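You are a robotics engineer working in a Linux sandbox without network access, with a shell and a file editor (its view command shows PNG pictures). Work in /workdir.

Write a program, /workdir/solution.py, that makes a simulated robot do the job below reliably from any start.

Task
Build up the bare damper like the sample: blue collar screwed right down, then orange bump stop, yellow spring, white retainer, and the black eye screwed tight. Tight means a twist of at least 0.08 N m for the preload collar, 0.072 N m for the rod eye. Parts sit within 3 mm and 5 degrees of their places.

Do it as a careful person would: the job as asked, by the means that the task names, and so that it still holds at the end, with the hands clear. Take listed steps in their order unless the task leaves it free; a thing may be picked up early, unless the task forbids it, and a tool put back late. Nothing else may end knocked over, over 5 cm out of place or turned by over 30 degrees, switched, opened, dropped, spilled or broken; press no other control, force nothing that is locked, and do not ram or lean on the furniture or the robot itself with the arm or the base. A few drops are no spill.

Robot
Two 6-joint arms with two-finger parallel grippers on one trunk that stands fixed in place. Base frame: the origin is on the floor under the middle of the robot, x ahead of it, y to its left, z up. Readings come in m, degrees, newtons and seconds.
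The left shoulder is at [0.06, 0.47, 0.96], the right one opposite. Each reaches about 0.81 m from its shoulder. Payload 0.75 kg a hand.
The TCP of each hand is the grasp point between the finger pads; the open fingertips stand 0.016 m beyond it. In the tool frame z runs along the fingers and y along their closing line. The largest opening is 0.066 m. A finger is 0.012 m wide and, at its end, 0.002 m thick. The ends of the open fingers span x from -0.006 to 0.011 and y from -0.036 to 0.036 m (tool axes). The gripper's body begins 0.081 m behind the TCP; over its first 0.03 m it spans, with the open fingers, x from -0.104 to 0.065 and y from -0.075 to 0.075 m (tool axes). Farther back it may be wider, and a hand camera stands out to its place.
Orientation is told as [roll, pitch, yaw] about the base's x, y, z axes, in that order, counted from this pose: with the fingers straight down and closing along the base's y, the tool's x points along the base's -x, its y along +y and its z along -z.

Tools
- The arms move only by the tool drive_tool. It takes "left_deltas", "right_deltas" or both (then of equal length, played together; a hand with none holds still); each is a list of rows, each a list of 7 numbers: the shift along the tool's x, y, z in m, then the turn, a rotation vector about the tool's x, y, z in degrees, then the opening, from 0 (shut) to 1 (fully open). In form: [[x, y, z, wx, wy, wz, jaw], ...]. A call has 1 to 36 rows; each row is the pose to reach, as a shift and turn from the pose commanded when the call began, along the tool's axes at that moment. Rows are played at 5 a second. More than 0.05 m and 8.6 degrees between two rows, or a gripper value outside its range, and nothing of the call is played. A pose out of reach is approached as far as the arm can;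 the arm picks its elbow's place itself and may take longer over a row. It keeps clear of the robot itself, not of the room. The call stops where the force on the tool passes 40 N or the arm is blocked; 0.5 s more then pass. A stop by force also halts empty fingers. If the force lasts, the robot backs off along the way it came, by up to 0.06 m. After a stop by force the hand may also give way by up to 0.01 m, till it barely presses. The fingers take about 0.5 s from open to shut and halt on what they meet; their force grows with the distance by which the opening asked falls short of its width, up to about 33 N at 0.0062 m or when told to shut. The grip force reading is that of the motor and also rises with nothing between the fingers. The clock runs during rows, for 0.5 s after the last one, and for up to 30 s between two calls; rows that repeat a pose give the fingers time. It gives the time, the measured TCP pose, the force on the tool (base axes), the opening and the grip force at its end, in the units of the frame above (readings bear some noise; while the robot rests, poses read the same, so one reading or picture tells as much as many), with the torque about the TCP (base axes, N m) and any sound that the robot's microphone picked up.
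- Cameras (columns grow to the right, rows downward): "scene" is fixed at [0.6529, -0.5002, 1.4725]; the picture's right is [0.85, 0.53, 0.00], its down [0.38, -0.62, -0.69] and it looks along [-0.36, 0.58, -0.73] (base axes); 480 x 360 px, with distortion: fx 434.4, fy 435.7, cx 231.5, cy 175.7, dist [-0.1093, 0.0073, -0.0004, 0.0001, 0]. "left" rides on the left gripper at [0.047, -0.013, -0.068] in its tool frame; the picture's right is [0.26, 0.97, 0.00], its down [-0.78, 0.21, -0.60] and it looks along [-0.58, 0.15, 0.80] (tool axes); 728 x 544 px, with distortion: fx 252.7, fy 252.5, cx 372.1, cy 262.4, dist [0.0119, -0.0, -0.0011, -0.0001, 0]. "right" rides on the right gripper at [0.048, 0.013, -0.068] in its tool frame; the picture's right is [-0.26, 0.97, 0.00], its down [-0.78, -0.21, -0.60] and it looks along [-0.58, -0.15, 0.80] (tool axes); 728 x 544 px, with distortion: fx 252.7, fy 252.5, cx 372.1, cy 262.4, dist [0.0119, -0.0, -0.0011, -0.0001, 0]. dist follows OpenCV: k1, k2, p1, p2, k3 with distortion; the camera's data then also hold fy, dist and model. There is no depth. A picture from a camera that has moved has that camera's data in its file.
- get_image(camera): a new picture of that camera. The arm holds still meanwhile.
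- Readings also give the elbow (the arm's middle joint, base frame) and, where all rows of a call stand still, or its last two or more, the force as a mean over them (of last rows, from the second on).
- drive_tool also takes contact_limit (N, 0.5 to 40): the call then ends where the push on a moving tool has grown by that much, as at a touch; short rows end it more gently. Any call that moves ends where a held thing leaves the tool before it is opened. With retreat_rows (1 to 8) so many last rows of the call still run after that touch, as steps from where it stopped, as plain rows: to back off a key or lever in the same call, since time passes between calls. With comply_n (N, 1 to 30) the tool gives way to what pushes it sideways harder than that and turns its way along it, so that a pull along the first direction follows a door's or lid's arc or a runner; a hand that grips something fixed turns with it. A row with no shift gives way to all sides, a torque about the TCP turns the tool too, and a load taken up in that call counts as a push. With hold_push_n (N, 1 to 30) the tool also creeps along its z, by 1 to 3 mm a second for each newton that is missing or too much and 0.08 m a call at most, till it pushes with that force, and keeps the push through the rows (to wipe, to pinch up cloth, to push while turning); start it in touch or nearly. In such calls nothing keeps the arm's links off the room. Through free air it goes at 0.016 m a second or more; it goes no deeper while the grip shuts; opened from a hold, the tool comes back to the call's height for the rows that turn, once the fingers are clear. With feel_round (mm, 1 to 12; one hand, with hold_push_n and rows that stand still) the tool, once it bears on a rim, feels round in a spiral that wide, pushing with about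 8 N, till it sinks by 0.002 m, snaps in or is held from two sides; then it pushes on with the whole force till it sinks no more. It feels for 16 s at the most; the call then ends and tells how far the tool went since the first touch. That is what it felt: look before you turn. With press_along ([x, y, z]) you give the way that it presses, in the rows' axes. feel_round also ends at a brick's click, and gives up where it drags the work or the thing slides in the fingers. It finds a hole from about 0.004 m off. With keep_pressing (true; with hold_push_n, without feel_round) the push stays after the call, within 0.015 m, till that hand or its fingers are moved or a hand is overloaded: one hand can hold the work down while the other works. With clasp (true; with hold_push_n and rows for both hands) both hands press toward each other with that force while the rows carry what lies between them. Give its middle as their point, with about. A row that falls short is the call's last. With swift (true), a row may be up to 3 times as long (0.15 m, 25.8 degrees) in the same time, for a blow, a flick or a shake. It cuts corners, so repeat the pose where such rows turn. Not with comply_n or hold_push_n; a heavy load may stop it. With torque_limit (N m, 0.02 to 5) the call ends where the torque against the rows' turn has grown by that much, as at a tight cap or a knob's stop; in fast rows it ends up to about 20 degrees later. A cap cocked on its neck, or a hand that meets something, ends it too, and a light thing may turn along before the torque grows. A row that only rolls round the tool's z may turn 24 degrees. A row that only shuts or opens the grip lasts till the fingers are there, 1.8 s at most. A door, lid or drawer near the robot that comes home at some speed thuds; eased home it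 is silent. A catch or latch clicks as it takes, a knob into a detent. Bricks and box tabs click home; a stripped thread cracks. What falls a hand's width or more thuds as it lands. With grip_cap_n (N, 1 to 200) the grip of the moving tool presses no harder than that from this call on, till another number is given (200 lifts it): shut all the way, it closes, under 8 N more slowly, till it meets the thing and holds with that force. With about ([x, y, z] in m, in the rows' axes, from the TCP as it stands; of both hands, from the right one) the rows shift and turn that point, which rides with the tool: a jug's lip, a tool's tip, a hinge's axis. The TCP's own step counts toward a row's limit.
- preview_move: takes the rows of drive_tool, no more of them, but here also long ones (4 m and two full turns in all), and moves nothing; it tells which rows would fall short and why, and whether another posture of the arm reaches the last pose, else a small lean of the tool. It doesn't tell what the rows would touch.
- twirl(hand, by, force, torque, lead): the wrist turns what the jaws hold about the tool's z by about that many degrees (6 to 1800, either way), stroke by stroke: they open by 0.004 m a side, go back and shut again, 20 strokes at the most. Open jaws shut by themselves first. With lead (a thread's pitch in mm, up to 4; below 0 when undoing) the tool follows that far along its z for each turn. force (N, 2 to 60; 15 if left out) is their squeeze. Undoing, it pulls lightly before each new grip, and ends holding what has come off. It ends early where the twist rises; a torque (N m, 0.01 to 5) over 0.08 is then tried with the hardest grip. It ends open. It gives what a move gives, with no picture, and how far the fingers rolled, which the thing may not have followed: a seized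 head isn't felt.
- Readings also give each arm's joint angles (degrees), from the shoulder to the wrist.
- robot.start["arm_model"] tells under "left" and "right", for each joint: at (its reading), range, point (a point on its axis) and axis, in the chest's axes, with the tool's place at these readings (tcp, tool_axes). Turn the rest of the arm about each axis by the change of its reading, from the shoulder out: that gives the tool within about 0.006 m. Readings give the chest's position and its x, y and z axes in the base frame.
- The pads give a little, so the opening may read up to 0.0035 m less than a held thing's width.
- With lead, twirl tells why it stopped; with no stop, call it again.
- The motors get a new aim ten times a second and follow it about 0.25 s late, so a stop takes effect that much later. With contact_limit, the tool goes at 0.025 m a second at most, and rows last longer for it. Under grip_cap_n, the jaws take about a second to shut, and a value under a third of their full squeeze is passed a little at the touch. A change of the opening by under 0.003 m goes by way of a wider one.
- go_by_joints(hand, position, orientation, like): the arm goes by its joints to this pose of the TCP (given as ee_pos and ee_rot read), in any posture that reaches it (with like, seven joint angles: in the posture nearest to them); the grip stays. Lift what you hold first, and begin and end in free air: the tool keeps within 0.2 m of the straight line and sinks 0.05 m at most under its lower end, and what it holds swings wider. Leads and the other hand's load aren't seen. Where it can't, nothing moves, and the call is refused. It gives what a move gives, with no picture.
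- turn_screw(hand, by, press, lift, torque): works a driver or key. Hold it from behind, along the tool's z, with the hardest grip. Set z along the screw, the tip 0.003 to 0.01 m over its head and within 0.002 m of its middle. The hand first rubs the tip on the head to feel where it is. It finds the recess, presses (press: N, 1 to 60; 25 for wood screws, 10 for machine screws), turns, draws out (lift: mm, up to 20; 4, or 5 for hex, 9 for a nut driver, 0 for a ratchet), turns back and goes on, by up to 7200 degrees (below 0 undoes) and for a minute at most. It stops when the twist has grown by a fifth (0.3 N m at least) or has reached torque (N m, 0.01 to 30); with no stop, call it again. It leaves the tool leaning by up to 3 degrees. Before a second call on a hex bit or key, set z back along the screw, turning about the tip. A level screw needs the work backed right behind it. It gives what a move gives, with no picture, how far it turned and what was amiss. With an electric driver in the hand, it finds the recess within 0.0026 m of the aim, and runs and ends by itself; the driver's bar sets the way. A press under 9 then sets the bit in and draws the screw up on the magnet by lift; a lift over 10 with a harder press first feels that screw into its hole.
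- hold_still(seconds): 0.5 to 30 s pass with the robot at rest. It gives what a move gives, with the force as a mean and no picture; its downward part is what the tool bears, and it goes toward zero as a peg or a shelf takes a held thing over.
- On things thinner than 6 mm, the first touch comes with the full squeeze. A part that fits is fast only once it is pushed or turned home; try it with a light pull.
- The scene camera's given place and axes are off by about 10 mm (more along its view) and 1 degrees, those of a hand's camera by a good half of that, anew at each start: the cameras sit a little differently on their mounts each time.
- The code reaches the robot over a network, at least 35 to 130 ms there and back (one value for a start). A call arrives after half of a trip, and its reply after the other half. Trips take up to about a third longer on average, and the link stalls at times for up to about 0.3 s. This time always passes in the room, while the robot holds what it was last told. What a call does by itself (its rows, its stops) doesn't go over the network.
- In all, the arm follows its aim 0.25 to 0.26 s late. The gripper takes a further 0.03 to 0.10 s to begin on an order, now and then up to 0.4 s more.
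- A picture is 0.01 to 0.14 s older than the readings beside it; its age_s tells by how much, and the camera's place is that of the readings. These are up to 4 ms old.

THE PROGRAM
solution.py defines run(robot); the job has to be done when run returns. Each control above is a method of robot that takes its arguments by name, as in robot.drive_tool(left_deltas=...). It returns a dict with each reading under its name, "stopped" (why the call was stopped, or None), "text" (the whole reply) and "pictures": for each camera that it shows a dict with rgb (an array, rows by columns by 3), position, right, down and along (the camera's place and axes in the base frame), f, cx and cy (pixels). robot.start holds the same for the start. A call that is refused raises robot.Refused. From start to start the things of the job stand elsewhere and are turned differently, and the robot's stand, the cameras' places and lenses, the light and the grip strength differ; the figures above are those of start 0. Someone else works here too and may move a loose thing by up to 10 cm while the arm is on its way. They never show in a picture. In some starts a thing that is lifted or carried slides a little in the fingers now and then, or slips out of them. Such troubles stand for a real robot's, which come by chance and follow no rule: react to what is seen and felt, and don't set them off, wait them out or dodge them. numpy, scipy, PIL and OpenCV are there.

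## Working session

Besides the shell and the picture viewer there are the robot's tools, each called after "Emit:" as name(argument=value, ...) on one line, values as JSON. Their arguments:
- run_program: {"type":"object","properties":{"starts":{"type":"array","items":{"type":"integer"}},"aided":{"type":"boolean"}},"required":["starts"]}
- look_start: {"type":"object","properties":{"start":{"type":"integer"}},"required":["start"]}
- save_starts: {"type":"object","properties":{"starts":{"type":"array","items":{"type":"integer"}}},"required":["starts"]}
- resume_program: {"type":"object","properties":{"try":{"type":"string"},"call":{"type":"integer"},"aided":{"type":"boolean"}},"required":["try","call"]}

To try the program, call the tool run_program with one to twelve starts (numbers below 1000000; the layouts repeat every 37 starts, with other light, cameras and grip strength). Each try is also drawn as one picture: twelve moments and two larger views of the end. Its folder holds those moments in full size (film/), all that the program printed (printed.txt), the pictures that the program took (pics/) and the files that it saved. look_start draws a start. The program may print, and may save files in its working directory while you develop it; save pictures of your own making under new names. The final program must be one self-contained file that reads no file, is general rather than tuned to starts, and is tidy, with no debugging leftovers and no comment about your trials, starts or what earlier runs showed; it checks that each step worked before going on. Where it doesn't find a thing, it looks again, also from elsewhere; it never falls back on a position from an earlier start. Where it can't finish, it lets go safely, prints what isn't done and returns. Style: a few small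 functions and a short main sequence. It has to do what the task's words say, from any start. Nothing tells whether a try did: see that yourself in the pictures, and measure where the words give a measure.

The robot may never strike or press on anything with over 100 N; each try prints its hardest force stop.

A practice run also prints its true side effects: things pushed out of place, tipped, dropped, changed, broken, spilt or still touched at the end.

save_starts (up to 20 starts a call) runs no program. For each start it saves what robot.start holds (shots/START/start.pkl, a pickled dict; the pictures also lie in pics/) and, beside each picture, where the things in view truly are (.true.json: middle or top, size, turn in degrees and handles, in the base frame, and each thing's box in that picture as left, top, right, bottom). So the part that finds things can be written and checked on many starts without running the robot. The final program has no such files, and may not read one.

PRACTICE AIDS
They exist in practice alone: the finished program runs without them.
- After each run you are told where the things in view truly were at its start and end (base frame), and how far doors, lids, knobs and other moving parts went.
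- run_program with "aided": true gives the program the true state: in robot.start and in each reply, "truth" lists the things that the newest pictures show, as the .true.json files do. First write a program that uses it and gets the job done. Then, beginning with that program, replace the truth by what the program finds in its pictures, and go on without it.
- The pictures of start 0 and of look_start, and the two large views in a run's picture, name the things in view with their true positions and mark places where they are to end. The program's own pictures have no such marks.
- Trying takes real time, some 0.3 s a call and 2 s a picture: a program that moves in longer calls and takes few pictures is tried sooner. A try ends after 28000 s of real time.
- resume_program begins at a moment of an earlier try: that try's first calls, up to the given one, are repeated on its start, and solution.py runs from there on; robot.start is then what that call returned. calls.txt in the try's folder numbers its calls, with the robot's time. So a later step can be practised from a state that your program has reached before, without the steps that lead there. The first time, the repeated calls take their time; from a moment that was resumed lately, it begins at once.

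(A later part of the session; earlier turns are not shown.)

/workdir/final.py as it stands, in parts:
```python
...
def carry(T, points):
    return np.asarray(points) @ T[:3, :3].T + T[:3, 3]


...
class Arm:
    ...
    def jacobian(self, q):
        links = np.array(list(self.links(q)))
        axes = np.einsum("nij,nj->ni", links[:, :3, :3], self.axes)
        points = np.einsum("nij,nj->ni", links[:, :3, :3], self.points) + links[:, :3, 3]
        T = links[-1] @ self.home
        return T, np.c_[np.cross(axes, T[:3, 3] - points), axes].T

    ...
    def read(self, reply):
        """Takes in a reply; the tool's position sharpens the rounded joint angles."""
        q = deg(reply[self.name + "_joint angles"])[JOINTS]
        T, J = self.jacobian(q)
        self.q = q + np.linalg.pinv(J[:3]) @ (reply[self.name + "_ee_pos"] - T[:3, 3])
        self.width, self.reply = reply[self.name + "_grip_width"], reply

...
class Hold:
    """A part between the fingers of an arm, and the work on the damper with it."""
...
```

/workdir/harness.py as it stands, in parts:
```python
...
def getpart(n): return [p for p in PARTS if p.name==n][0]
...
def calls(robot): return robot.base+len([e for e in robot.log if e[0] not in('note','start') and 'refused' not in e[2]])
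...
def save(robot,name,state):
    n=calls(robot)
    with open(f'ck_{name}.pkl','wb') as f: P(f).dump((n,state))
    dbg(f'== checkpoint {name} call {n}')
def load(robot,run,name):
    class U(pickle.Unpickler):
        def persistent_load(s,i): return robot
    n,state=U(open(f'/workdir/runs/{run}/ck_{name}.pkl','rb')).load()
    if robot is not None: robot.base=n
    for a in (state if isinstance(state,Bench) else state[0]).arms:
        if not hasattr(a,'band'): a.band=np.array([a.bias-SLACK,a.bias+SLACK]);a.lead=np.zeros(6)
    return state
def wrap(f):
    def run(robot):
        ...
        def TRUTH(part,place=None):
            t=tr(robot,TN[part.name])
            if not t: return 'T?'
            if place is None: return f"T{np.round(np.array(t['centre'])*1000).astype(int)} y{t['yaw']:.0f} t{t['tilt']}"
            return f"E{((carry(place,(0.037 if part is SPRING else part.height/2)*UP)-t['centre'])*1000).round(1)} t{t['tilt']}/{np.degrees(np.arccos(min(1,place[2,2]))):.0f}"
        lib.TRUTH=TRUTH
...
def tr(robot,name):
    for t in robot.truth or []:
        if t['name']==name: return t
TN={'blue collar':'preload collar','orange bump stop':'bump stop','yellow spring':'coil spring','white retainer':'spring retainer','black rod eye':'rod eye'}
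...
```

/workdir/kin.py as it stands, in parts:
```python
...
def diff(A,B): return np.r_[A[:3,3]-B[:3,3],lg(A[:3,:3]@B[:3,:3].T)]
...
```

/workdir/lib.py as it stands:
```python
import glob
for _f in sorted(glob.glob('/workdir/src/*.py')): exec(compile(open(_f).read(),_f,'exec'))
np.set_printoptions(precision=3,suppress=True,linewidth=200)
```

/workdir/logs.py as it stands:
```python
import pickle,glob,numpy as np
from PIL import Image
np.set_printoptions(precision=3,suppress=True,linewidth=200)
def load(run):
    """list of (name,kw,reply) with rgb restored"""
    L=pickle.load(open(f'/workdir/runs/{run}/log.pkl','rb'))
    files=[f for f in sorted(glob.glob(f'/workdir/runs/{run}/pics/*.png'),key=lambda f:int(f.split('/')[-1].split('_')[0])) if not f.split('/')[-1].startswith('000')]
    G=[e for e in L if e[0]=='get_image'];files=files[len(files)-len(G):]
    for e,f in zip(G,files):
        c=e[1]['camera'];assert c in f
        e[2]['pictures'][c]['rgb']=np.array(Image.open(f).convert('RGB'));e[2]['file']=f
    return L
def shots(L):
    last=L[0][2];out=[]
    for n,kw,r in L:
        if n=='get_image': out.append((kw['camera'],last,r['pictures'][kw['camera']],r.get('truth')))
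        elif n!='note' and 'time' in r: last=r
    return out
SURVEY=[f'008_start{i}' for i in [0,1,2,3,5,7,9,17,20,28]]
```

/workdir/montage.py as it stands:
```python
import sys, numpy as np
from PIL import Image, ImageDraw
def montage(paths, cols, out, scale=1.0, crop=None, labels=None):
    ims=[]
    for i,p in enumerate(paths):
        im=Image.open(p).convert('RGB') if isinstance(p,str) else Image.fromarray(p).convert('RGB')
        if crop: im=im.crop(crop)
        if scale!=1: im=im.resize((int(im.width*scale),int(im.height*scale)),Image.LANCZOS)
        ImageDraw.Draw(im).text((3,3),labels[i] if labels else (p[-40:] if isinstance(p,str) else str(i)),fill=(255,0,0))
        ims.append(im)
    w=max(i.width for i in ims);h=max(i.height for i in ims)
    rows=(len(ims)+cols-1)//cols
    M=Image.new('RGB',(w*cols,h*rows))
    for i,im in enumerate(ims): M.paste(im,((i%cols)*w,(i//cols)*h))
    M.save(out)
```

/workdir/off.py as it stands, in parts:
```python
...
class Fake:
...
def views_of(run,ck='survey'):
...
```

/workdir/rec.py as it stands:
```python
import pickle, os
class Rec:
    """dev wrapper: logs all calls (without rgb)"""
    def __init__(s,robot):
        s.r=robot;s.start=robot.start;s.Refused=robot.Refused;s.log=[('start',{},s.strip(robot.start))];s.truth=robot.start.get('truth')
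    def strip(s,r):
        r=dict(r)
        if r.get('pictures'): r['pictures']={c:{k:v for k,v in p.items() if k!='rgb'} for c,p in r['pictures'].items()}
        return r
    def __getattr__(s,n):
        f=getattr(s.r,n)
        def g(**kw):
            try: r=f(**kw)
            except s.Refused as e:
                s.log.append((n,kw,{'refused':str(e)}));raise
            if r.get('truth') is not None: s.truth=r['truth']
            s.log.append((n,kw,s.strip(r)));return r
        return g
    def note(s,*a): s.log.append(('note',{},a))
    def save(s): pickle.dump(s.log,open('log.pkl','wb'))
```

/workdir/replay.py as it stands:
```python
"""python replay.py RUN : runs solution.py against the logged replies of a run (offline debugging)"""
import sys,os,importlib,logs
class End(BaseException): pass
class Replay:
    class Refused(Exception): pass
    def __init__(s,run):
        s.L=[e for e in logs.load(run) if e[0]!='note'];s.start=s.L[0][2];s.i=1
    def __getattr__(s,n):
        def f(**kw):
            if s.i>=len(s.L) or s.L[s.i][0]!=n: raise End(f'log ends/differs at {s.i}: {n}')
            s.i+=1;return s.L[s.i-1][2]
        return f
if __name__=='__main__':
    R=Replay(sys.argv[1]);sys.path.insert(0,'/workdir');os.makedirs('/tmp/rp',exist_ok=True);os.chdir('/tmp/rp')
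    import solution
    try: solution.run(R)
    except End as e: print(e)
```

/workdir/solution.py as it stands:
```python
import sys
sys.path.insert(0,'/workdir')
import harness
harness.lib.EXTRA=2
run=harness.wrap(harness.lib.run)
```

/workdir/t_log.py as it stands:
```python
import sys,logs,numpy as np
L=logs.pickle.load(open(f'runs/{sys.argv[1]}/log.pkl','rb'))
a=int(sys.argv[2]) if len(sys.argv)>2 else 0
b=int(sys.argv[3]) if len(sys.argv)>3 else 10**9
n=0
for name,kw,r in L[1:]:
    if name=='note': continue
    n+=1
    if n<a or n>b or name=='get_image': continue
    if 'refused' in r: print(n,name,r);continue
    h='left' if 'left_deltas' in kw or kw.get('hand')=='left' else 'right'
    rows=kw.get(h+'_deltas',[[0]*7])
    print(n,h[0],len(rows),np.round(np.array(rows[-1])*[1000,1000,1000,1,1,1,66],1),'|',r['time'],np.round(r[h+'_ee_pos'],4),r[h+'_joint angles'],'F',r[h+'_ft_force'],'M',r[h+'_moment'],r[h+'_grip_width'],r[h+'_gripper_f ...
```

```bash
cd /workdir; grep -n "" runs/025_start6/calls.txt | sed -n 95,97p | cut -c1-200; python t_log.py 025_start6 92 112 | cut -c1-230
```

```text
95:95 191.9 s drive_tool
96:96 191.9 s get_image
97:97 197.8 s drive_tool
93 r 9 [ -31.5  -25.4 -157.9    0.6    0.3    0.8    0. ] | 187.7 [ 0.546 -0.118  0.942] [40.7, 51.5, 0.0, 32.2, -14.4, 88.1, 49.8] F [-1.4, -0.7, -5.7] M [0.17, -0.19, 0.06] 0.0325 32.8  
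94 r 10 [ 60.7 -31.3  -9.6 -13.2  -1.7 -45.8   0. ] | 190.3 [ 0.482 -0.14   0.945] [39.2, 26.4, 0.0, 76.4, -3.3, 60.9, 2.5] F [11.9, 10.8, 0.7] M [-0.24, 0.19, -0.01] 0.0325 33.4  
95 r 5 [11.5  4.2 38.2  0.1  1.9 -0.8  0. ] | 191.9 [ 0.482 -0.137  0.927] [39.5, 27.4, 0.0, 78.3, -3.7, 57.8, 2.3] F [1.2, -0.1, 4.1] M [-0.24, 0.21, -0.04] 0.0325 33.0  
97 r 26 [19.   3.  60.7 -0.4  0.9  0.3  0. ] | 197.8 [ 0.481 -0.138  0.862] [39.3, 32.4, 0.0, 82.6, -3.5, 49.6, 2.7] F [-2.0, -1.0, 3.1] M [-0.19, 0.2, -0.04] 0.0325 32.9  
99 r 3 [-4.1  0.2  3.2 -0.  -0.2  0.   0. ] | 199.2 [ 0.482 -0.137  0.856] [39.3, 33.4, 0.0, 82.0, -3.5, 49.6, 2.7] F [-9.5, -7.6, 0.6] M [-0.13, 0.14, -0.04] 0.0325 33.3  
100 r 3 [-1.  -0.  -0.6 -0.  -0.1  0.   0. ] | 200.4 [ 0.483 -0.136  0.857] [39.3, 33.4, 0.0, 82.0, -3.5, 49.4, 2.7] F [-7.4, -5.4, 1.4] M [-0.13, 0.13, -0.02] 0.0325 33.5  
101 r 3 [-0.6 -0.  -0.3 -0.  -0.1  0.   0. ] | 201.6 [ 0.483 -0.136  0.857] [39.2, 33.4, 0.0, 81.9, -3.5, 49.4, 2.7] F [-9.2, -7.1, 1.1] M [-0.1, 0.09, 0.01] 0.0325 33.2  
102 r 3 [ -9.3  -0.8 -19.4  -0.   -2.2   0.1   0. ] | 202.8 [ 0.484 -0.137  0.857] [39.1, 33.4, 0.0, 81.8, -3.5, 49.3, 2.5] F [5.0, 3.4, -3.4] M [-0.15, 0.12, -0.01] 0.0325 33.1  
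103 r 3 [ 4.5  1.3  0.9 -0.   0.5 -0.2  0. ] | 203.9 [ 0.484 -0.137  0.859] [39.1, 33.2, 0.0, 82.0, -3.5, 49.2, 2.5] F [11.9, 8.9, -2.6] M [-0.08, 0.09, 0.0] 0.0325 33.0  
104 r 3 [ 0.5  0.8  0.3 -0.   0.1 -0.1  0. ] | 205.2 [ 0.484 -0.136  0.859] [39.2, 33.1, 0.0, 82.0, -3.5, 49.2, 2.6] F [11.7, 8.3, -1.9] M [-0.11, 0.14, 0.0] 0.0325 33.0  
105 r 4 [11.9  1.1 25.8  0.   2.9 -0.1  0. ] | 206.5 [ 0.482 -0.137  0.85 ] [39.3, 34.2, 0.0, 82.0, -3.7, 49.2, 2.7] F [-6.6, -6.4, 1.7] M [-0.14, 0.17, 0.02] 0.0325 32.8  
106 r 18 [12.8  1.4 41.9 -0.3 -1.2 -0.4  0. ] | 210.8 [ 0.482 -0.137  0.809] [39.2, 37.4, 0.0, 85.3, -3.6, 41.2, 2.4] F [2.4, 0.6, 7.9] M [-0.12, 0.29, -0.05] 0.0322 33.3  
107 r 10 [ -1.5  -4.2   0.9 -19.1   0.7 -71.9   0. ] | 213.3 [ 0.489 -0.152  0.805] [32.4, 44.3, 0.0, 72.0, 12.5, 61.0, -85.1] F [-13.3, -15.2, 3.3] M [-0.11, -0.44, -0.28] 0.0281 32.5  
108 r 21 [ -7.2  -2.5  -0.5  38.3  -1.2 144.3   0. ] | 214.4 [ 0.492 -0.16   0.804] [31.8, 43.8, 0.0, 73.0, 11.9, 60.3, -83.8] F [-7.9, -7.6, -0.5] M [0.16, -0.19, -0.09] 0.0001 26.3 stopped in row 3 (right hand): the torque grew 
109 r 2 [-0.   0.   0.  -0.   0.   0.  47.4] | 215.8 [ 0.491 -0.159  0.805] [32.0, 43.8, 0.0, 72.8, 11.9, 60.5, -84.0] F [-7.4, -5.1, -0.4] M [0.0, -0.09, 0.01] 0.0479 0.2  
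110 r 1 [-24.6   1.7   5.4  -1.1  -1.6  -3.2  47.4] | 216.6 [ 0.483 -0.137  0.809] [33.9, 44.7, 0.0, 70.5, 13.5, 62.0, -85.9] F [-12.9, -8.5, 0.5] M [0.04, -0.31, -0.08] 0.0479 0.0  
111 r 3 [ 3.5  0.7  3.7 -0.4  0.1  0.4 47.4] | 217.8 [ 0.483 -0.136  0.805] [33.9, 45.4, 0.0, 69.8, 13.5, 62.4, -85.9] F [-12.4, -7.8, 1.3] M [0.14, -0.24, -0.08] 0.0479 0.0  
112 r 3 [ 2.2  0.4  0.3 -0.1  0.   0.2 47.4] | 219.0 [ 0.484 -0.137  0.805] [33.7, 45.5, 0.0, 69.7, 13.5, 62.4, -85.8] F [-9.1, -5.3, 1.8] M [0.19, -0.22, -0.07] 0.0479 0.2  
```

```bash
cd /workdir; cat > t_back.py <<'EOF'
import sys,logs,glob,numpy as np
np.set_printoptions(precision=2,suppress=True,linewidth=220)
for run in sorted(glob.glob('runs/02[25]_*/log.pkl')):
    L=[e for e in logs.pickle.load(open(run,'rb'))[1:] if e[0]!='note']
    prev=None
    for i,(name,kw,r) in enumerate(L):
        if 'torque_limit' in kw and not any('torque_limit' in e[1] for e in L[max(0,i-14):i]):
            h='left' if 'left_deltas' in kw else 'right'
            print(run[5:-8],i+1)
            for j in (i-2,i-1,i):
                rr=L[j][2];T={t['name']:t for t in rr.get('truth') or []}
                z=rr[h+'_ee_pos'][2];t=T.get('preload collar' if z<0.85 else 'rod eye')
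                print('   ',rr[h+'_ee_pos'],rr[h+'_ee_rot'],'M',rr[h+'_moment'],'F',rr[h+'_ft_force'],rr[h+'_grip_width'],t and (t['centre'],t['yaw'],t['tilt']),(rr['stopped'] or '')[:17])
EOF
python t_back.py | cut -c1-190
```

```text
022_start1 67Traceback (most recent call last):
  File "/workdir/t_back.py", line 12, in <module>
    z=rr[h+'_ee_pos'][2];t=T.get('preload collar' if z<0.85 else 'rod eye')
      ~~^^^^^^^^^^^^^
KeyError: 'right_ee_pos'
```

```bash
cd /workdir; sed -i 's/            for j in (i-2,i-1,i):/            for j in (i-2,i-1,i):\n                if L[j][0]!="drive_tool": continue/' t_back.py; python t_back.py | cut -c1-190
```

```text
022_start1 67
    [0.4386, -0.0458, 0.817] [4.0, -28.1, 117.6] M [0.1, -0.13, -0.45] F [-12.2, -7.9, 1.6] 0.0328 ([0.435, -0.04, 0.796], 44.0, 0) 
    [0.4348, -0.0502, 0.808] [-1.3, -21.9, -31.0] M [0.18, -0.02, 0.09] F [-8.9, -14.7, 4.5] 0.0329 ([0.435, -0.04, 0.795], -105.0, 0) 
022_start1 241
    [0.4377, -0.0468, 0.9082] [4.5, -27.1, 119.2] M [0.17, -0.23, -0.29] F [-13.4, -9.4, -0.6] 0.0136 ([0.435, -0.04, 0.893], -131.0, 0) 
    [0.4346, -0.0501, 0.8986] [-0.1, -22.8, -30.9] M [0.09, 0.18, 0.08] F [-9.7, -14.1, 1.1] 0.0136 ([0.435, -0.04, 0.893], 78.0, 0) 
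022_start2 72
    [0.484, 0.01, 0.814] [-1.3, -26.7, 94.6] M [0.02, -0.18, -0.05] F [-17.2, -14.8, 1.5] 0.0334 ([0.485, 0.01, 0.798], -136.0, 5) 
    [0.4789, 0.013, 0.8097] [0.9, -25.9, 4.7] M [0.4, -0.07, 0.1] F [-9.7, -15.5, -0.5] 0.0334 ([0.485, 0.01, 0.795], 134.0, 0) 
022_start2 268
    [0.4859, 0.0061, 0.9041] [-2.1, -44.4, 110.9] M [0.18, -0.19, -0.22] F [-14.1, -8.6, -0.4] 0.0131 ([0.485, 0.01, 0.894], -28.0, 1) 
    [0.4747, 0.0141, 0.9] [0.2, -45.6, -9.3] M [-0.01, 0.05, 0.12] F [-11.1, -18.1, 0.0] 0.0131 ([0.485, 0.01, 0.893], -148.0, 0) 
022_start3 62
    [0.4463, -0.1086, 0.7993] [-2.6, -21.5, 122.7] M [-0.08, 0.05, -0.01] F [3.9, 1.6, -1.4] 0.0002 ([0.435, -0.09, 0.796], 27.0, 0) stopped in row 11
    [0.4462, -0.1088, 0.7985] [-2.6, -21.6, 122.6] M [0.11, -0.22, -0.14] F [-1.3, -0.3, -0.1] 0.0002 ([0.435, -0.09, 0.796], 27.0, 0) stopped in row 1 
022_start5 66
    [0.4375, -0.0925, 0.8094] [1.1, -25.7, 117.3] M [0.11, -0.3, -0.71] F [-11.8, -6.1, 2.7] 0.0326 ([0.435, -0.09, 0.796], -126.0, 0) 
    [0.4333, -0.0914, 0.8068] [-0.3, -24.3, -30.2] M [0.49, -0.23, 0.13] F [-9.1, -13.6, 3.7] 0.0324 ([0.435, -0.09, 0.795], 87.0, 0) 
022_start5 258
    [0.436, -0.0897, 0.9011] [1.0, -25.5, 120.6] M [0.23, -0.2, -0.23] F [-16.1, -8.0, 0.5] 0.0131 ([0.435, -0.09, 0.893], 86.0, 0) 
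    [0.4355, -0.0923, 0.8983] [0.8, -24.5, -30.7] M [0.01, -0.23, 0.12] F [-7.9, -17.8, 1.2] 0.0132 ([0.435, -0.09, 0.892], -70.0, 0) 
025_start0 79
    [0.4765, -0.0065, 0.8108] [0.7, -24.9, 48.8] M [-0.2, 0.34, 0.0] F [2.5, 1.4, 7.1] 0.0319 ([0.477, -0.004, 0.795], -73.0, 0) 
    [0.4784, -0.0042, 0.8119] [-0.3, -26.9, 103.9] M [0.03, -0.19, -0.22] F [-14.6, -11.9, 2.9] 0.0328 ([0.477, -0.004, 0.796], -70.0, 0) 
    [0.4753, -0.0048, 0.8066] [0.0, -23.5, -6.0] M [0.22, -0.08, 0.09] F [-11.5, -18.2, 6.1] 0.0327 ([0.477, -0.004, 0.795], 178.0, 0) 
025_start0 348
    [0.4762, -0.0059, 0.9017] [1.1, -25.0, 48.7] M [-0.23, 0.21, 0.0] F [14.3, 13.7, 1.4] 0.013 ([0.477, -0.004, 0.893], 9.0, 0) 
    [0.4775, -0.0046, 0.9039] [-0.2, -26.4, 103.7] M [0.05, -0.25, -0.2] F [-16.9, -13.6, -1.0] 0.0129 ([0.477, -0.004, 0.893], 14.0, 0) 
    [0.4755, -0.0049, 0.8986] [0.6, -23.9, -6.4] M [0.23, -0.22, 0.12] F [-9.4, -16.4, -2.4] 0.0128 ([0.477, -0.004, 0.893], -97.0, 0) 
025_start10 61
    [0.4326, -0.1421, 0.8077] [-1.7, -23.3, 44.6] M [-0.18, 0.24, -0.01] F [0.4, -3.1, 9.3] 0.033 ([0.435, -0.14, 0.795], 25.0, 0) 
    [0.4345, -0.1419, 0.8074] [0.4, -23.7, 118.6] M [0.05, -0.27, -0.17] F [-11.8, -4.7, 2.9] 0.0326 ([0.435, -0.14, 0.796], 28.0, 0) 
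    [0.4363, -0.1402, 0.8095] [-1.8, -25.5, -31.0] M [0.18, -0.16, 0.14] F [-10.3, -12.9, 5.7] 0.0326 ([0.435, -0.14, 0.795], -122.0, 0) 
025_start11 63
    [0.4826, 0.0093, 0.8105] [1.0, -24.8, -50.1] M [0.14, 0.22, 0.05] F [0.8, -1.4, 5.4] 0.0323 ([0.485, 0.01, 0.795], 77.0, 0) 
    [0.4827, 0.0078, 0.8116] [1.3, -25.4, 4.1] M [-0.13, -0.1, -0.23] F [-11.4, 16.3, 2.2] 0.033 ([0.485, 0.01, 0.796], 82.0, 0) 
    [0.4839, 0.0097, 0.8099] [1.4, -24.5, -105.2] M [-0.08, -0.14, 0.06] F [-15.6, 13.3, 1.7] 0.033 ([0.485, 0.01, 0.795], -27.0, 0) 
025_start11 182
    [0.4825, 0.0092, 0.804] [1.1, -25.2, -49.9] M [-0.19, -0.33, 0.13] F [-3.1, 1.4, 0.1] 0.0326 ([0.485, 0.01, 0.792], 79.0, 0) 
    [0.4812, 0.0073, 0.8056] [1.4, -25.2, 5.1] M [-0.36, 0.09, -0.09] F [-12.5, 17.5, -0.7] 0.0326 ([0.485, 0.01, 0.792], 129.0, 0) 
    [0.4815, 0.009, 0.8047] [1.8, -25.1, -32.1] M [-0.27, -0.1, -0.15] F [-5.9, 9.0, -5.3] 0.0326 ([0.485, 0.01, 0.792], 92.0, 0) stopped in row 6 
025_start11 386
    [0.4829, 0.0101, 0.9013] [1.6, -24.9, -50.0] M [-0.14, -0.24, 0.0] F [10.6, -11.1, -2.4] 0.0136 ([0.485, 0.01, 0.893], -122.0, 0) 
    [0.4826, 0.0088, 0.9021] [1.5, -25.0, 5.1] M [-0.01, 0.08, -0.03] F [-2.1, 2.9, 3.3] 0.0136 ([0.485, 0.01, 0.893], -67.0, 0) 
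    [0.4841, 0.011, 0.9004] [2.0, -24.8, -105.3] M [0.0, -0.07, 0.11] F [-15.3, 14.3, -0.9] 0.0136 ([0.485, 0.01, 0.893], -179.0, 0) 
025_start12 65
    [0.4816, -0.0381, 0.8067] [-2.4, -23.7, 47.8] M [-0.16, 0.19, -0.03] F [3.0, 0.3, 3.5] 0.033 ([0.485, -0.04, 0.795], 37.0, 0) 
    [0.4826, -0.0393, 0.8032] [1.2, -21.7, 108.9] M [0.06, -0.24, -0.46] F [-16.7, -11.6, 2.3] 0.0328 ([0.485, -0.04, 0.796], 39.0, 0) 
    [0.4857, -0.0366, 0.8108] [-0.8, -27.2, -18.7] M [0.29, -0.03, 0.14] F [-12.1, -17.8, 3.9] 0.0321 ([0.485, -0.04, 0.795], -85.0, 0) 
025_start12 277
    [0.4833, -0.0379, 0.8987] [-2.7, -24.0, 47.0] M [-0.38, 0.26, -0.03] F [8.9, 10.4, 2.1] 0.013 ([0.485, -0.04, 0.893], -82.0, 0) 
    [0.4835, -0.039, 0.895] [1.1, -21.2, 109.1] M [0.13, -0.25, -0.38] F [-20.2, -13.2, -1.5] 0.013 ([0.485, -0.04, 0.893], -78.0, 0) 
    [0.4859, -0.0375, 0.9032] [-0.5, -28.1, -19.9] M [0.26, 0.01, 0.15] F [-12.0, -17.3, -2.2] 0.0128 ([0.485, -0.04, 0.893], 159.0, 0) 
025_start4 59
    [0.4378, -0.0977, 0.8086] [1.2, -22.5, 42.4] M [-0.17, 0.44, 0.03] F [-1.9, -1.7, 9.9] 0.0323 ([0.435, -0.09, 0.795], 42.0, 0) 
    [0.4378, -0.0925, 0.8123] [2.7, -26.0, 116.2] M [0.08, -0.11, -0.56] F [-13.0, -6.3, 2.7] 0.0328 ([0.435, -0.09, 0.796], 45.0, 0) 
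    [0.4396, -0.0975, 0.8091] [-1.6, -23.8, -31.5] M [0.21, -0.19, 0.13] F [-11.0, -15.9, 6.4] 0.033 ([0.435, -0.09, 0.795], -103.0, 0) 
025_start4 262
    [0.4433, -0.0899, 0.8972] [1.0, -22.1, 42.2] M [-0.12, 0.22, 0.0] F [7.8, 7.3, 1.1] 0.0131 ([0.441, -0.082, 0.891], -7.0, 1) 
    [0.4304, -0.0903, 0.9001] [2.9, -24.1, 117.8] M [0.09, -0.29, -0.1] F [-11.8, -6.2, -1.6] 0.0131 ([0.427, -0.085, 0.89], 69.0, 2) 
    [0.4483, -0.1002, 0.8967] [-0.6, -24.3, -32.8] M [0.18, -0.08, 0.11] F [-8.3, -11.7, -1.3] 0.0131 ([0.446, -0.093, 0.889], -82.0, 1) 
025_start6 108
    [0.4819, -0.1365, 0.8087] [-2.4, -16.2, 39.5] M [-0.12, 0.29, -0.05] F [2.4, 0.6, 7.9] 0.0322 ([0.485, -0.14, 0.795], -116.0, 0) 
    [0.4893, -0.1524, 0.8048] [-1.2, -11.4, 111.8] M [-0.11, -0.44, -0.28] F [-13.3, -15.2, 3.3] 0.0281 ([0.485, -0.14, 0.796], -114.0, 0) 
    [0.4917, -0.1601, 0.804] [-1.3, -10.8, 110.0] M [0.16, -0.19, -0.09] F [-7.9, -7.6, -0.5] 0.0001 ([0.485, -0.14, 0.797], -77.0, 2) stopped in row 3 
025_start6 330
    [0.4817, -0.1356, 0.9009] [-1.9, -25.0, 39.3] M [-0.47, 0.12, 0.01] F [7.9, 7.7, 2.1] 0.0134 ([0.485, -0.14, 0.893], -174.0, 0) 
    [0.4836, -0.1387, 0.8947] [0.0, -21.1, 111.1] M [0.21, -0.23, -0.4] F [-14.0, -5.9, -0.2] 0.0134 ([0.485, -0.14, 0.893], -171.0, 0) 
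    [0.485, -0.1331, 0.9027] [2.7, -27.2, -37.7] M [0.04, -0.14, 0.18] F [-9.9, -10.6, 2.6] 0.0132 ([0.485, -0.14, 0.893], 43.0, 0) 
025_start7 67
    [0.433, 0.0114, 0.8097] [0.0, -24.2, -50.4] M [0.26, 0.14, -0.03] F [2.3, -2.9, 3.9] 0.0329 ([0.434, 0.01, 0.798], -159.0, 0) 
    [0.4353, 0.0089, 0.814] [-0.5, -26.2, 25.3] M [-0.1, -0.11, -0.11] F [-10.4, 19.3, 1.0] 0.0329 ([0.435, 0.009, 0.8], -84.0, 0) 
    [0.4354, 0.0122, 0.8057] [-1.5, -22.9, -124.6] M [-0.38, -0.3, 0.15] F [-15.4, 13.5, -0.2] 0.0329 ([0.435, 0.01, 0.795], 125.0, 0) 
025_start7 306
    [0.4371, 0.012, 0.9032] [0.2, -24.8, -49.9] M [0.28, 0.18, 0.03] F [8.9, -13.7, 0.1] 0.0129 ([0.437, 0.012, 0.899], 34.0, 1) 
    [0.4363, 0.0118, 0.9059] [-0.7, -26.7, 21.2] M [-0.22, 0.0, -0.14] F [-10.3, 18.7, -0.7] 0.0129 ([0.435, 0.012, 0.899], 104.0, 1) 
    [0.4352, 0.0104, 0.8955] [-2.1, -23.2, -119.0] M [-0.14, -0.43, 0.1] F [-22.2, 20.6, -0.7] 0.0129 ([0.435, 0.01, 0.893], -33.0, 0) 
025_start8 62
    [0.4309, 0.0088, 0.8111] [1.1, -26.3, -53.0] M [0.32, 0.15, -0.01] F [-3.3, 2.5, 8.1] 0.0332 ([0.435, 0.01, 0.795], 89.0, 0) 
    [0.4342, 0.0042, 0.8089] [-1.2, -25.5, 21.8] M [0.0, -0.11, -0.18] F [-7.7, 16.5, 3.0] 0.0331 ([0.435, 0.01, 0.796], 92.0, 0) 
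    [0.4352, 0.0064, 0.8072] [2.7, -23.9, -127.8] M [-0.23, -0.13, 0.09] F [-15.0, 12.8, 3.7] 0.0322 ([0.435, 0.01, 0.795], -64.0, 0) 
025_start8 317
    [0.4319, 0.0066, 0.9014] [1.2, -26.4, -53.2] M [0.15, 0.27, 0.02] F [8.8, -10.4, -1.7] 0.0133 ([0.435, 0.01, 0.893], 97.0, 0) 
    [0.4352, 0.0042, 0.8994] [-1.2, -25.7, 21.2] M [-0.13, -0.03, -0.25] F [-7.9, 15.8, 0.1] 0.0133 ([0.435, 0.01, 0.893], 101.0, 0) 
    [0.434, 0.0041, 0.8977] [2.4, -24.5, -127.5] M [-0.08, -0.24, 0.08] F [-14.4, 11.6, 1.9] 0.0128 ([0.435, 0.01, 0.893], -38.0, 0) 
```

```bash
cd /workdir; cat t_tau.py | head -30; cat t_plan.py; cat > t_tau2.py <<'EOF'
import sys,logs,numpy as np
from lib import *
from off import Fake
from PIL import Image,ImageDraw
def series(run):
    L=logs.pickle.load(open(f'runs/{run}/log.pkl','rb'));R=Fake(L[0][2]);arms={h:Arm(R,h) for h in('left','right')};out={'left':[],'right':[]};n=0
    for name,kw,r in L[1:]:
        if name!='note': n+=1;last=r;lkw=kw;continue
        _,h,a0,aims,q0,q,band=r;T,J=arms[h].jacobian(q)
        tau=J.T@np.r_[last[h+'_ft_force'],last[h+'_moment']]
        aim=q if last['stopped'] else aims[-1]
        out[h].append(np.r_[n,bool(last['stopped']),len(aims),aim-q,tau,q-q0,q])
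    return {h:np.array(v) for h,v in out.items()}
if __name__=='__main__':
    S=series(sys.argv[1])[sys.argv[2]]
    d=np.diff(S,axis=0);ok=(S[1:,2]<=4)&(S[1:,1]==0)
    for j in range(6):
        x,y=d[ok,9+j],np.degrees(d[ok,3+j]);k=np.polyfit(x,y,1);print(j,'deg/Nm',k[0].round(3),'res',np.std(y-np.polyval(k,x)).round(3),'of',y.std().round(3),'r',np.corrcoef(x,y)[0,1].round(2))
EOF
python t_tau2.py 025_start11 left;python t_tau2.py 025_start12 right; python t_tau2.py 025_start8 left
```

```text
from harness import *
import logs
b,arm,lean,yaws,held=load(None,'011_start0','hover')
L=pickle.load(open('runs/012_start0/log.pkl','rb'))
rows=[]
for i,(n,kw,r) in enumerate(L):
    if n=='note' and r[0]=='drive':
        rep=L[i-1][2];_,h,a0,aims,q0,q,bias=r
        T,J=arm.jacobian(q)
        F=np.array(rep.get(h+'_mean force',rep[h+'_ft_force']));M=np.array(rep[h+'_moment'])
        tau=-J.T@np.r_[F,M]
        rows.append(np.r_[np.degrees(aims[-1]-q),tau,np.degrees(q-q0)])
R=np.array(rows)
np.set_printoptions(precision=2)
for r in R: print(r[:6],r[6:12],r[12:])
from off import *
import dev
s=pickle.load(open('shots/0/start.pkl','rb'));R=Fake(s)
NAMES=dict(zip(PARTS,['preload collar','bump stop','coil spring','spring retainer','rod eye']))
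def bench(i):
    T=dev.truth(i);B=Bench(R);C=Calibration.__new__(Calibration);B.calibration=C
    import json
    rotd=i in (0,13,22,29,17);a=np.pi/4*rotd;Rz=turn(a*UP)[:2,:2]
    for n,off in [('tester knob',(-.2355,-.145)),('tester switch',(-.205,-.15)),('servo tester',(-.2465,-.145))]:
        if n in T: d=np.array(T[n][0]['centre'][:2])+Rz@off;break
    else: return None
    C.stands=np.array([[*d,a],[*(d+Rz@(.025,-.175)),a]]);C.covers=[[],[BUILT]]
    if any(NAMES[p] not in T for p in PARTS): return None
    B.places={p:np.r_[T[NAMES[p]][0]['centre'][:2],TABLE] for p in PARTS}
    B.clutter=np.array([[*(d+Rz@o),r,.055] for o,r in [((.14,-.095),.05),((.145,-.2),.05),((.14,.09),.02),((.14,.125),.02),((.133,.178),.016),((.133,.226),.016)]])
    return B
if __name__=='__main__':
  for i in range(37):
    B=bench(i)
    if B is None: print(i,'?');continue
    o=[];t0=time.time()
    for p in PARTS:
        c,arm,lean,yaw,yaws=B.plan(p)
        o.append('%4.1f %s%2d %4d [%3d]'%(c,arm.name[0],lean,np.degrees(yaw-arm.heading(B.places[p])).round(),np.degrees(yaws[-1]-yaws[0]).round()))
        B.calibration.covers[0].append((p.radius,p.seat,p.seat+p.height));del B.places[p]
    print(str(i).ljust(2),B.foot[:2].round(2),' | '.join(o),round(time.time()-t0,1))
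0 deg/Nm -0.027 res 0.121 of 0.125 r -0.26
1 deg/Nm -0.021 res 0.802 of 0.804 r -0.06
2 deg/Nm -0.063 res 0.608 of 0.647 r -0.34
3 deg/Nm -0.31 res 0.215 of 0.227 r -0.33
4 deg/Nm -0.007 res 0.418 of 0.419 r -0.04
5 deg/Nm -1.537 res 0.321 of 0.33 r -0.22
0 deg/Nm -0.048 res 0.104 of 0.115 r -0.42
1 deg/Nm 0.02 res 0.852 of 0.853 r 0.06
2 deg/Nm -0.102 res 0.469 of 0.605 r -0.63
3 deg/Nm -0.187 res 0.147 of 0.155 r -0.31
4 deg/Nm 0.008 res 0.402 of 0.403 r 0.05
5 deg/Nm -1.36 res 0.276 of 0.284 r -0.23
0 deg/Nm -0.041 res 0.121 of 0.128 r -0.33
1 deg/Nm 0.024 res 0.636 of 0.638 r 0.08
2 deg/Nm -0.106 res 0.468 of 0.573 r -0.58
3 deg/Nm -0.104 res 0.189 of 0.191 r -0.15
4 deg/Nm 0.005 res 0.363 of 0.363 r 0.03
5 deg/Nm -2.202 res 0.271 of 0.3 r -0.43
```

```bash
cd /workdir; cat montage.py; cat > t_v.py <<'EOF'
import sys
from off import *
b,vs=views_of(sys.argv[1])
ns=list(map(int,sys.argv[2:]))
print([v.n for v in vs])
ims=[cv2.resize(v.rgb[150:430,200:520],None,fx=1.5,fy=1.5,interpolation=cv2.INTER_CUBIC) for v in vs if v.n in ns]
from PIL import Image
if ims: Image.fromarray(np.hstack(ims)).save('/tmp/v.png')
EOF
python t_v.py 025_start4 
```

```text
import sys, numpy as np
from PIL import Image, ImageDraw
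def montage(paths, cols, out, scale=1.0, crop=None, labels=None):
    ims=[]
    for i,p in enumerate(paths):
        im=Image.open(p).convert('RGB') if isinstance(p,str) else Image.fromarray(p).convert('RGB')
        if crop: im=im.crop(crop)
        if scale!=1: im=im.resize((int(im.width*scale),int(im.height*scale)),Image.LANCZOS)
        ImageDraw.Draw(im).text((3,3),labels[i] if labels else (p[-40:] if isinstance(p,str) else str(i)),fill=(255,0,0))
        ims.append(im)
    w=max(i.width for i in ims);h=max(i.height for i in ims)
    rows=(len(ims)+cols-1)//cols
    M=Image.new('RGB',(w*cols,h*rows))
    for i,im in enumerate(ims): M.paste(im,((i%cols)*w,(i//cols)*h))
    M.save(out)
[3, 5, 7, 9, 11, 13, 15, 17, 20, 22, 24, 26, 28, 30, 32, 34, 39, 41, 43, 47, 51, 53, 81, 139, 144, 147, 149, 158, 163, 169, 174, 176, 178, 183, 187, 189, 195, 203, 208, 210, 212, 219, 224, 231, 236, 238, 241, 248, 253, 273, 275, 277, 279, 281, 283, 285, 287, 290, 292, 294, 296, 298, 300, 302, 304, 310, 316, 318, 320, 322, 324, 326, 328, 330, 333, 335, 337, 339, 341, 343, 345, 347, 353, 359, 361, 363, 365, 367, 369, 371, 373, 376, 378, 380, 382, 384, 386, 388, 390, 396, 402, 404, 406, 408, 410, 412, 414, 416, 419, 421, 423, 425, 427, 429, 431, 433, 439, 445, 447, 449, 451, 453, 455, 457, 459, 462, 464, 466, 468, 470, 472, 474, 476]
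```

```bash
cd /workdir; python t_v.py 025_start4 248 253 >/dev/null
```

```text
(no output)
```

View /tmp/v.png

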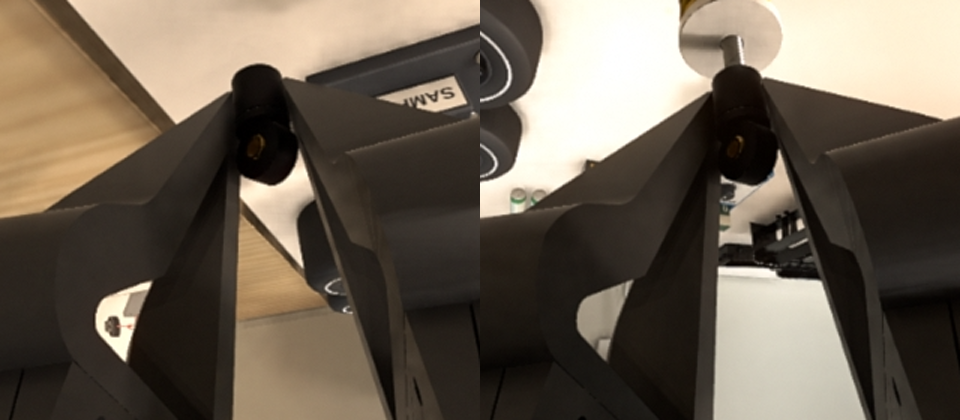

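```bash
cd /workdir; cp -r src /tmp/src_v2; cat >> harness.py <<'EOF'
_look=Hold.look
def look(s):
    robot=s.arm.robot;before=s.seat.copy();view=_look(s)
    if isinstance(robot,Rec):
        if not hasattr(s,'first'): s.first=before
        with open('looks.pkl','ab') as f: pickle.dump(dict(n=calls(robot),part=s.part.name,before=before,after=s.seat.copy(),first=s.first,tool=s.arm.tool,truth=tr(robot,TN[s.part.name]),gauge=lib.GAUGE.get(s.part.name),lean=s.lean),f)
    return view
Hold.look=look
lib.GAUGE={}
EOF
python - <<'EOF'
p='/workdir/harness.py';s=open(p).read()
s=s.replace("""            return f"E{((carry""","""            if sys._getframe(1).f_code.co_name=='pick': lib.GAUGE[part.name]=carry(place,(0.037 if part is SPRING else part.height/2)*UP)-t['centre']
            return f"E{((carry""")
open(p,'w').write(s)
EOF
for s in 0 4 6 7 8 10 11 12; do rm -rf /tmp/rp; python replay.py 025_start$s 2>&1 | tail -1 | cut -c1-80; cp /tmp/rp/looks.pkl runs/025_start$s/; done; grep -h "in hand" runs/025_*/dbg.txt | wc -l
```

```text
collar T[477  -4 791] y-73 t0 | stop T[478  -4 844] y-80 t0 | spring T[477  -4 8
collar T[435 -90 792] y44 t0 | stop T[435 -90 844] y103 t0 | spring T[435 -90 83
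collar T[ 485 -140  791] y-68 t0 | stop T[ 485 -140  844] y-126 t0 | spring T[ 4
collar T[435  10 791] y-85 t0 | stop T[435  10 844] y144 t0 | spring T[435   9 8
collar T[435  10 791] y89 t0 | stop T[435  10 844] y-138 t0 | spring T[435   9 8
collar T[ 435 -140  791] y26 t0 | stop T[ 435 -140  844] y104 t0 | spring T[ 434
collar T[485  10 791] y79 t0 | stop T[485  10 844] y123 t0 | spring T[486  10 83
collar T[485 -40 791] y36 t0 | stop T[485 -40 844] y129 t0 | spring T[486 -41 83
107
```

```bash
cd /workdir; cat > t_hand.py <<'EOF'
from off import *
import harness,glob,os
def cases(pattern='025_*'):
    out=[]
    for f in sorted(glob.glob(f'runs/{pattern}/looks.pkl')):
        run=f.split('/')[1];b,vs=views_of(run);vs={v.n:v for v in vs};F=open(f,'rb')
        while True:
            try: c=pickle.load(F)
            except EOFError: break
            if c['truth'] is None: continue
            c['run']=run;c['view']=vs[c['n']];c['part']=p=harness.getpart(c['part']);c['mid']=(0.037 if p is SPRING else p.height/2)*UP
            c['true']=carry(inv(c['tool']),c['truth']['centre']+c['gauge']);out.append(c)
    return out
def err(c,seat): return (carry(seat,c['mid'])-c['true'])*1000
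def tilt(c,seat): return np.degrees(np.arccos(min(1,(c['tool']@seat)[2,2])))
if __name__=='__main__':
    C=cases();pickle.dump(C,open('/tmp/hand.pkl','wb')) if 0 else 0
    for p in PARTS:
        print(p.name)
        for c in C:
            if c['part'] is p: print(' ',c['run'][4:],c['n'],'first',err(c,c['first']).round(1),'after',err(c,c['after']).round(1),'tilt',c['truth']['tilt'],round(tilt(c,c['first'])),round(tilt(c,c['after'])))
EOF
python t_hand.py | awk '{$1=$1};1' | cut -c1-100
```

```text
blue collar
start0 50 first [ 0.1 -0.5 1.4] after [-0.6 -0.4 1.1] tilt 2 2 2
start0 54 first [ 0.5 -1.3 1.4] after [ 0.3 -1. 1.4] tilt 0 0 0
start0 56 first [-0.1 -1.2 2. ] after [-0.4 -0.4 2.1] tilt 0 0 0
start0 73 first [-0.4 -1.4 1.4] after [-0.5 -0.9 1.5] tilt 0 0 0
start10 50 first [-0.3 0.3 1.5] after [-0.1 -0.1 1.5] tilt 1 1 1
start10 54 first [-0.6 0.6 1.3] after [-0.7 0.4 1.2] tilt 0 0 0
start10 56 first [0. 0.2 1.6] after [-0.2 -0.2 1.4] tilt 1 0 0
start11 46 first [0.9 0.6 0.3] after [ 0. 0.7 -0.1] tilt 1 2 2
start11 50 first [0.6 1.8 0. ] after [-0.1 2. -0.3] tilt 1 0 0
start11 52 first [ 1.3 1. -0. ] after [ 0.3 0.8 -0.4] tilt 1 0 0
start12 50 first [-0.2 0.3 1. ] after [-0.4 0.2 0.8] tilt 1 2 2
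start12 54 first [-0.4 0.1 0. ] after [-0.3 0.4 0.1] tilt 1 0 0
start12 56 first [-0.4 -0.2 0.2] after [-0.3 -0.1 0.3] tilt 1 0 0
start4 47 first [-0.1 -0.3 0.7] after [-0.6 -0.5 0.5] tilt 2 2 2
start4 51 first [-0.1 -0.3 1. ] after [-0.5 -0.4 0.8] tilt 0 0 0
start4 53 first [ 0.2 -0.5 1.9] after [-0.1 -0.6 1.7] tilt 0 0 0
start6 92 first [0.2 1. 1. ] after [0.4 0.3 1.1] tilt 3 2 2
start6 96 first [-0.8 1.6 0.8] after [-0.7 1.5 0.8] tilt 1 1 1
start6 98 first [-0.6 0.2 0.6] after [-0.9 0.2 0.4] tilt 1 1 1
start7 51 first [-0.1 -0.8 1.1] after [ 0.3 -0.5 1.2] tilt 2 2 2
start7 55 first [ 0.7 -0.3 1.2] after [ 1.1 -0.3 1.4] tilt 1 1 1
start7 57 first [ 0.6 -0.3 1.1] after [ 0.6 -0.1 1.1] tilt 1 0 0
start8 47 first [ 0.4 -0.2 -0. ] after [ 0.7 -0.4 0.2] tilt 1 1 1
start8 51 first [-0.4 0.7 1.4] after [-0.2 0.5 1.5] tilt 0 0 0
start8 53 first [-0.1 1.1 1.5] after [-0.1 1.1 1.5] tilt 0 0 0
orange bump stop
start0 184 first [ 1.4 -0.5 1.1] after [-1. -0.1 1.3] tilt 0 0 0
start0 189 first [ 1.3 -0.9 2.3] after [-0.9 -0.6 2.6] tilt 0 0 0
start10 136 first [ 0.3 0.9 -0.1] after [ 0.3 0.5 -0.1] tilt 0 0 0
start10 141 first [-0.1 1. 0.3] after [-0.6 0.9 0.1] tilt 0 0 0
start11 230 first [ 0.6 -0.6 0.2] after [-0. -0.7 -0. ] tilt 0 0 0
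start11 235 first [ 1.8 0.9 -0.3] after [ 1. 0.7 -0.6] tilt 1 1 1
start12 154 first [0.3 0.2 0.8] after [ 0.2 -0.1 0.7] tilt 3 2 2
start12 159 first [-0.4 0.2 0.3] after [-0.4 0.5 0.3] tilt 1 0 0
start4 158 first [0.5 0.2 0.6] after [-0. -0.1 0.3] tilt 0 0 0
start4 163 first [-0. -0.1 1.6] after [-1.3 0.1 1.1] tilt 1 1 1
start6 214 first [1.3 0.8 0. ] after [ 0. 0.8 -0.6] tilt 0 0 0
start6 219 first [ 0.7 1.6 -1.9] after [-0.5 1.6 -2.4] tilt 1 1 1
start7 156 first [ 1.4 -0.4 1.2] after [ 0.3 -0.2 0.7] tilt 1 0 0
start7 161 first [ 1. -1. 0.8] after [-0.3 -1.2 0.2] tilt 0 0 0
start8 140 first [ 1.7 -1.3 5.4] after [-0. -0.3 -0. ] tilt 6 1 2
start8 145 first [1.4 0.8 5.9] after [-0.5 1.9 0.3] tilt 8 0 1
start8 207 first [ 0.8 -1.1 1.5] after [ 0.2 0.2 -0.3] tilt 3 2 2
start8 212 first [ 1.5 1.3 -0.1] after [ 0.7 1.6 -1.9] tilt 1 0 0
yellow spring
start0 218 first [ 0.6 0.1 -0.4] after [-0.2 0.3 -0.6] tilt 1 1 1
start0 222 first [ 1.3 -0.4 -1.4] after [ 0.5 -0.6 -1.6] tilt 1 1 1
start0 224 first [ 0.1 -0.9 -3.2] after [ 0.9 -1.3 -3.1] tilt 0 0 0
start0 230 first [-1. -0.6 -6.6] after [ 1.4 -1.6 -6.1] tilt 0 0 0
start10 166 first [ -8.1 -0.9 -18.9] after [ -5.3 -0.4 -14.8] tilt 0 0 1
start10 170 first [ -8.3 -1.3 -18.2] after [-0.6 -0.9 -2.7] tilt 1 1 0
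start10 172 first [ -8.8 -1.4 -18.1] after [-1.2 -1.1 -2.6] tilt 1 1 0
start10 176 first [ -8.2 -1.1 -18.8] after [-0.2 -0.7 -3.3] tilt 1 0 0
start11 256 first [ 0.4 -0.1 -0.6] after [ 0. 0.4 -0.7] tilt 0 0 0
start11 260 first [ 0.3 2.6 -1. ] after [-0.4 2.8 -1.1] tilt 1 1 1
start11 262 first [-0.3 2.2 -0.9] after [-1.5 2.3 -1.1] tilt 1 0 0
start11 273 first [ 0.1 1.9 -0.5] after [ 0.2 1.4 -0.4] tilt 1 0 0
start12 190 first [-0.1 -0.4 -0.3] after [-0.7 -0.3 -0.4] tilt 2 2 2
start12 194 first [ 0.6 0.7 -1.9] after [ 0.4 1.4 -1.8] tilt 1 1 1
start12 196 first [ 0.5 0.4 -1.3] after [ 0.8 1.1 -1.2] tilt 0 0 0
start12 205 first [ 0.3 -0.6 -1.3] after [ 1.1 0.3 -1.1] tilt 1 0 0
start4 183 first [1.1 0.5 0.1] after [-3.9 0.1 0.3] tilt 0 0 1
start4 187 first [-0.6 -0.5 0.4] after [-1.5 -1.4 1.4] tilt 1 1 1
start4 189 first [-0.4 -0.3 0.6] after [-1.8 -1.3 1.6] tilt 1 1 0
start4 195 first [ 0.1 -0.7 1.2] after [-1. -1.2 2.3] tilt 1 1 0
start6 240 first [0.4 0.6 0.5] after [0. 0.4 0.4] tilt 0 0 0
start6 244 first [-1.1 1.6 -3. ] after [-0.7 1.8 -2.9] tilt 0 0 0
start6 246 first [-0.7 1.3 -2.8] after [ 0.1 1.8 -2.6] tilt 1 0 0
start6 255 first [-1.4 1.2 -3.1] after [-0.6 1.8 -2.9] tilt 1 1 1
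start7 203 first [ 1.9 -0.1 0.3] after [ 0.5 -0.6 0.2] tilt 0 0 0
start7 207 first [ 1.5 -0.6 0.4] after [-0.2 -0.9 0.1] tilt 0 0 0
start7 209 first [ 2.1 -0.1 0.6] after [ 0.2 -0.1 0.3] tilt 0 0 0
start7 219 first [ 1.1 -0.2 0.4] after [ 0.6 -0.6 0.4] tilt 0 1 1
start8 232 first [ 0.3 -0.7 -0.3] after [-0. -0.3 -0.4] tilt 0 0 0
start8 236 first [-0.3 0.5 0.8] after [-1.3 0.7 0.5] tilt 0 0 0
start8 238 first [-0.6 0.3 1.1] after [-1.1 0.3 1. ] tilt 0 0 0
start8 243 first [-0.6 0.6 1.1] after [-0.9 0.5 1. ] tilt 0 0 0
white retainer
start0 256 first [-0.2 -1.5 0.2] after [-2.6 -1.6 3.9] tilt 2 2 1
start0 261 first [ 0.7 -1.4 -0.7] after [-1.8 -1.8 2.9] tilt 3 3 0
start0 281 first [ 1.2 -1.8 -0.2] after [-1.3 -2.1 3.5] tilt 2 3 0
start0 302 first [ 0.7 -1.7 -1.1] after [-1.2 -1.8 2.9] tilt 2 3 0
start10 203 first [ 0.9 -0.6 0.2] after [ 0.8 -0.2 0.2] tilt 4 5 5
start11 337 first [ 0.8 -0.3 0.6] after [0.1 0.3 0.3] tilt 1 2 2
start11 342 first [ 0.3 -0.6 0.2] after [-0.1 0.1 0.1] tilt 1 0 0
start12 227 first [ 0.4 -1. 0.8] after [-0. -0.2 0.6] tilt 0 0 0
start12 232 first [ 2.7 -1. 0.3] after [ 1.7 -0.6 -0.1] tilt 0 0 0
start4 219 first [ 0.1 -0.2 0.6] after [0.1 0.1 0.7] tilt 0 0 0
start4 224 first [0. 0.1 0.3] after [0.3 0.2 0.5] tilt 1 1 1
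start6 278 first [0.3 0.1 0.2] after [ 0.5 -0.1 0.3] tilt 0 0 0
start6 283 first [0.6 1.2 0.8] after [0.9 1.1 1. ] tilt 0 0 0
start7 241 first [0.5 1. 0.1] after [-1.2 0.3 2.7] tilt 2 2 1
start7 246 first [-0.9 0.1 -0.2] after [-1.1 0.1 3.2] tilt 3 1 0
start8 263 first [ 0.4 -0.3 1. ] after [0. 0.5 1. ] tilt 1 2 2
start8 268 first [ 1. -0.1 0.5] after [0.7 0.7 0.5] tilt 1 0 0
black rod eye
start0 332 first [-0.2 -1.2 0. ] after [-0.4 -0.6 0.1] tilt 0 0 0
start0 337 first [ 0.1 -2.1 0. ] after [-0.2 -1.5 0. ] tilt 0 0 0
start11 374 first [0.5 0.5 0.8] after [0.5 0.4 0.9] tilt 2 2 2
start11 379 first [1.8 0.9 0.3] after [1.9 1. 0.3] tilt 1 1 1
start12 261 first [ 0.8 -0.2 0.3] after [ 0.5 -0.1 0.2] tilt 1 1 1
start12 266 first [ 0.3 0.2 -0. ] after [0.2 0.7 0. ] tilt 1 0 0
start4 248 first [-0.3 -1.1 -0.3] after [-0.2 -0.5 -0.2] tilt 0 0 0
start4 253 first [ 1.3 1.1 -1. ] after [10.6 -1.8 -3.9] tilt 1 1 1
start6 320 first [-0.1 0.4 0.1] after [0.1 0.1 0.2] tilt 1 1 1
start6 325 first [-0.6 1.9 0. ] after [-0.3 1.9 0.1] tilt 0 0 0
start7 273 first [ 1.2 0.1 -0. ] after [ 0.1 0.1 -0.5] tilt 2 2 2
start7 278 first [ 0.4 -0.2 0.2] after [-0.7 -1.5 2. ] tilt 0 0 0
start7 299 first [ 0.4 -0.4 -0.2] after [ 0.2 -3.2 2.2] tilt 0 0 1
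start8 299 first [ 0.4 -0.8 -0. ] after [ 0.2 -0.4 -0.2] tilt 2 2 2
start8 304 first [ 1.1 -1.6 -1.9] after [ 1.4 -1.8 -1.8] tilt 1 0 0
```

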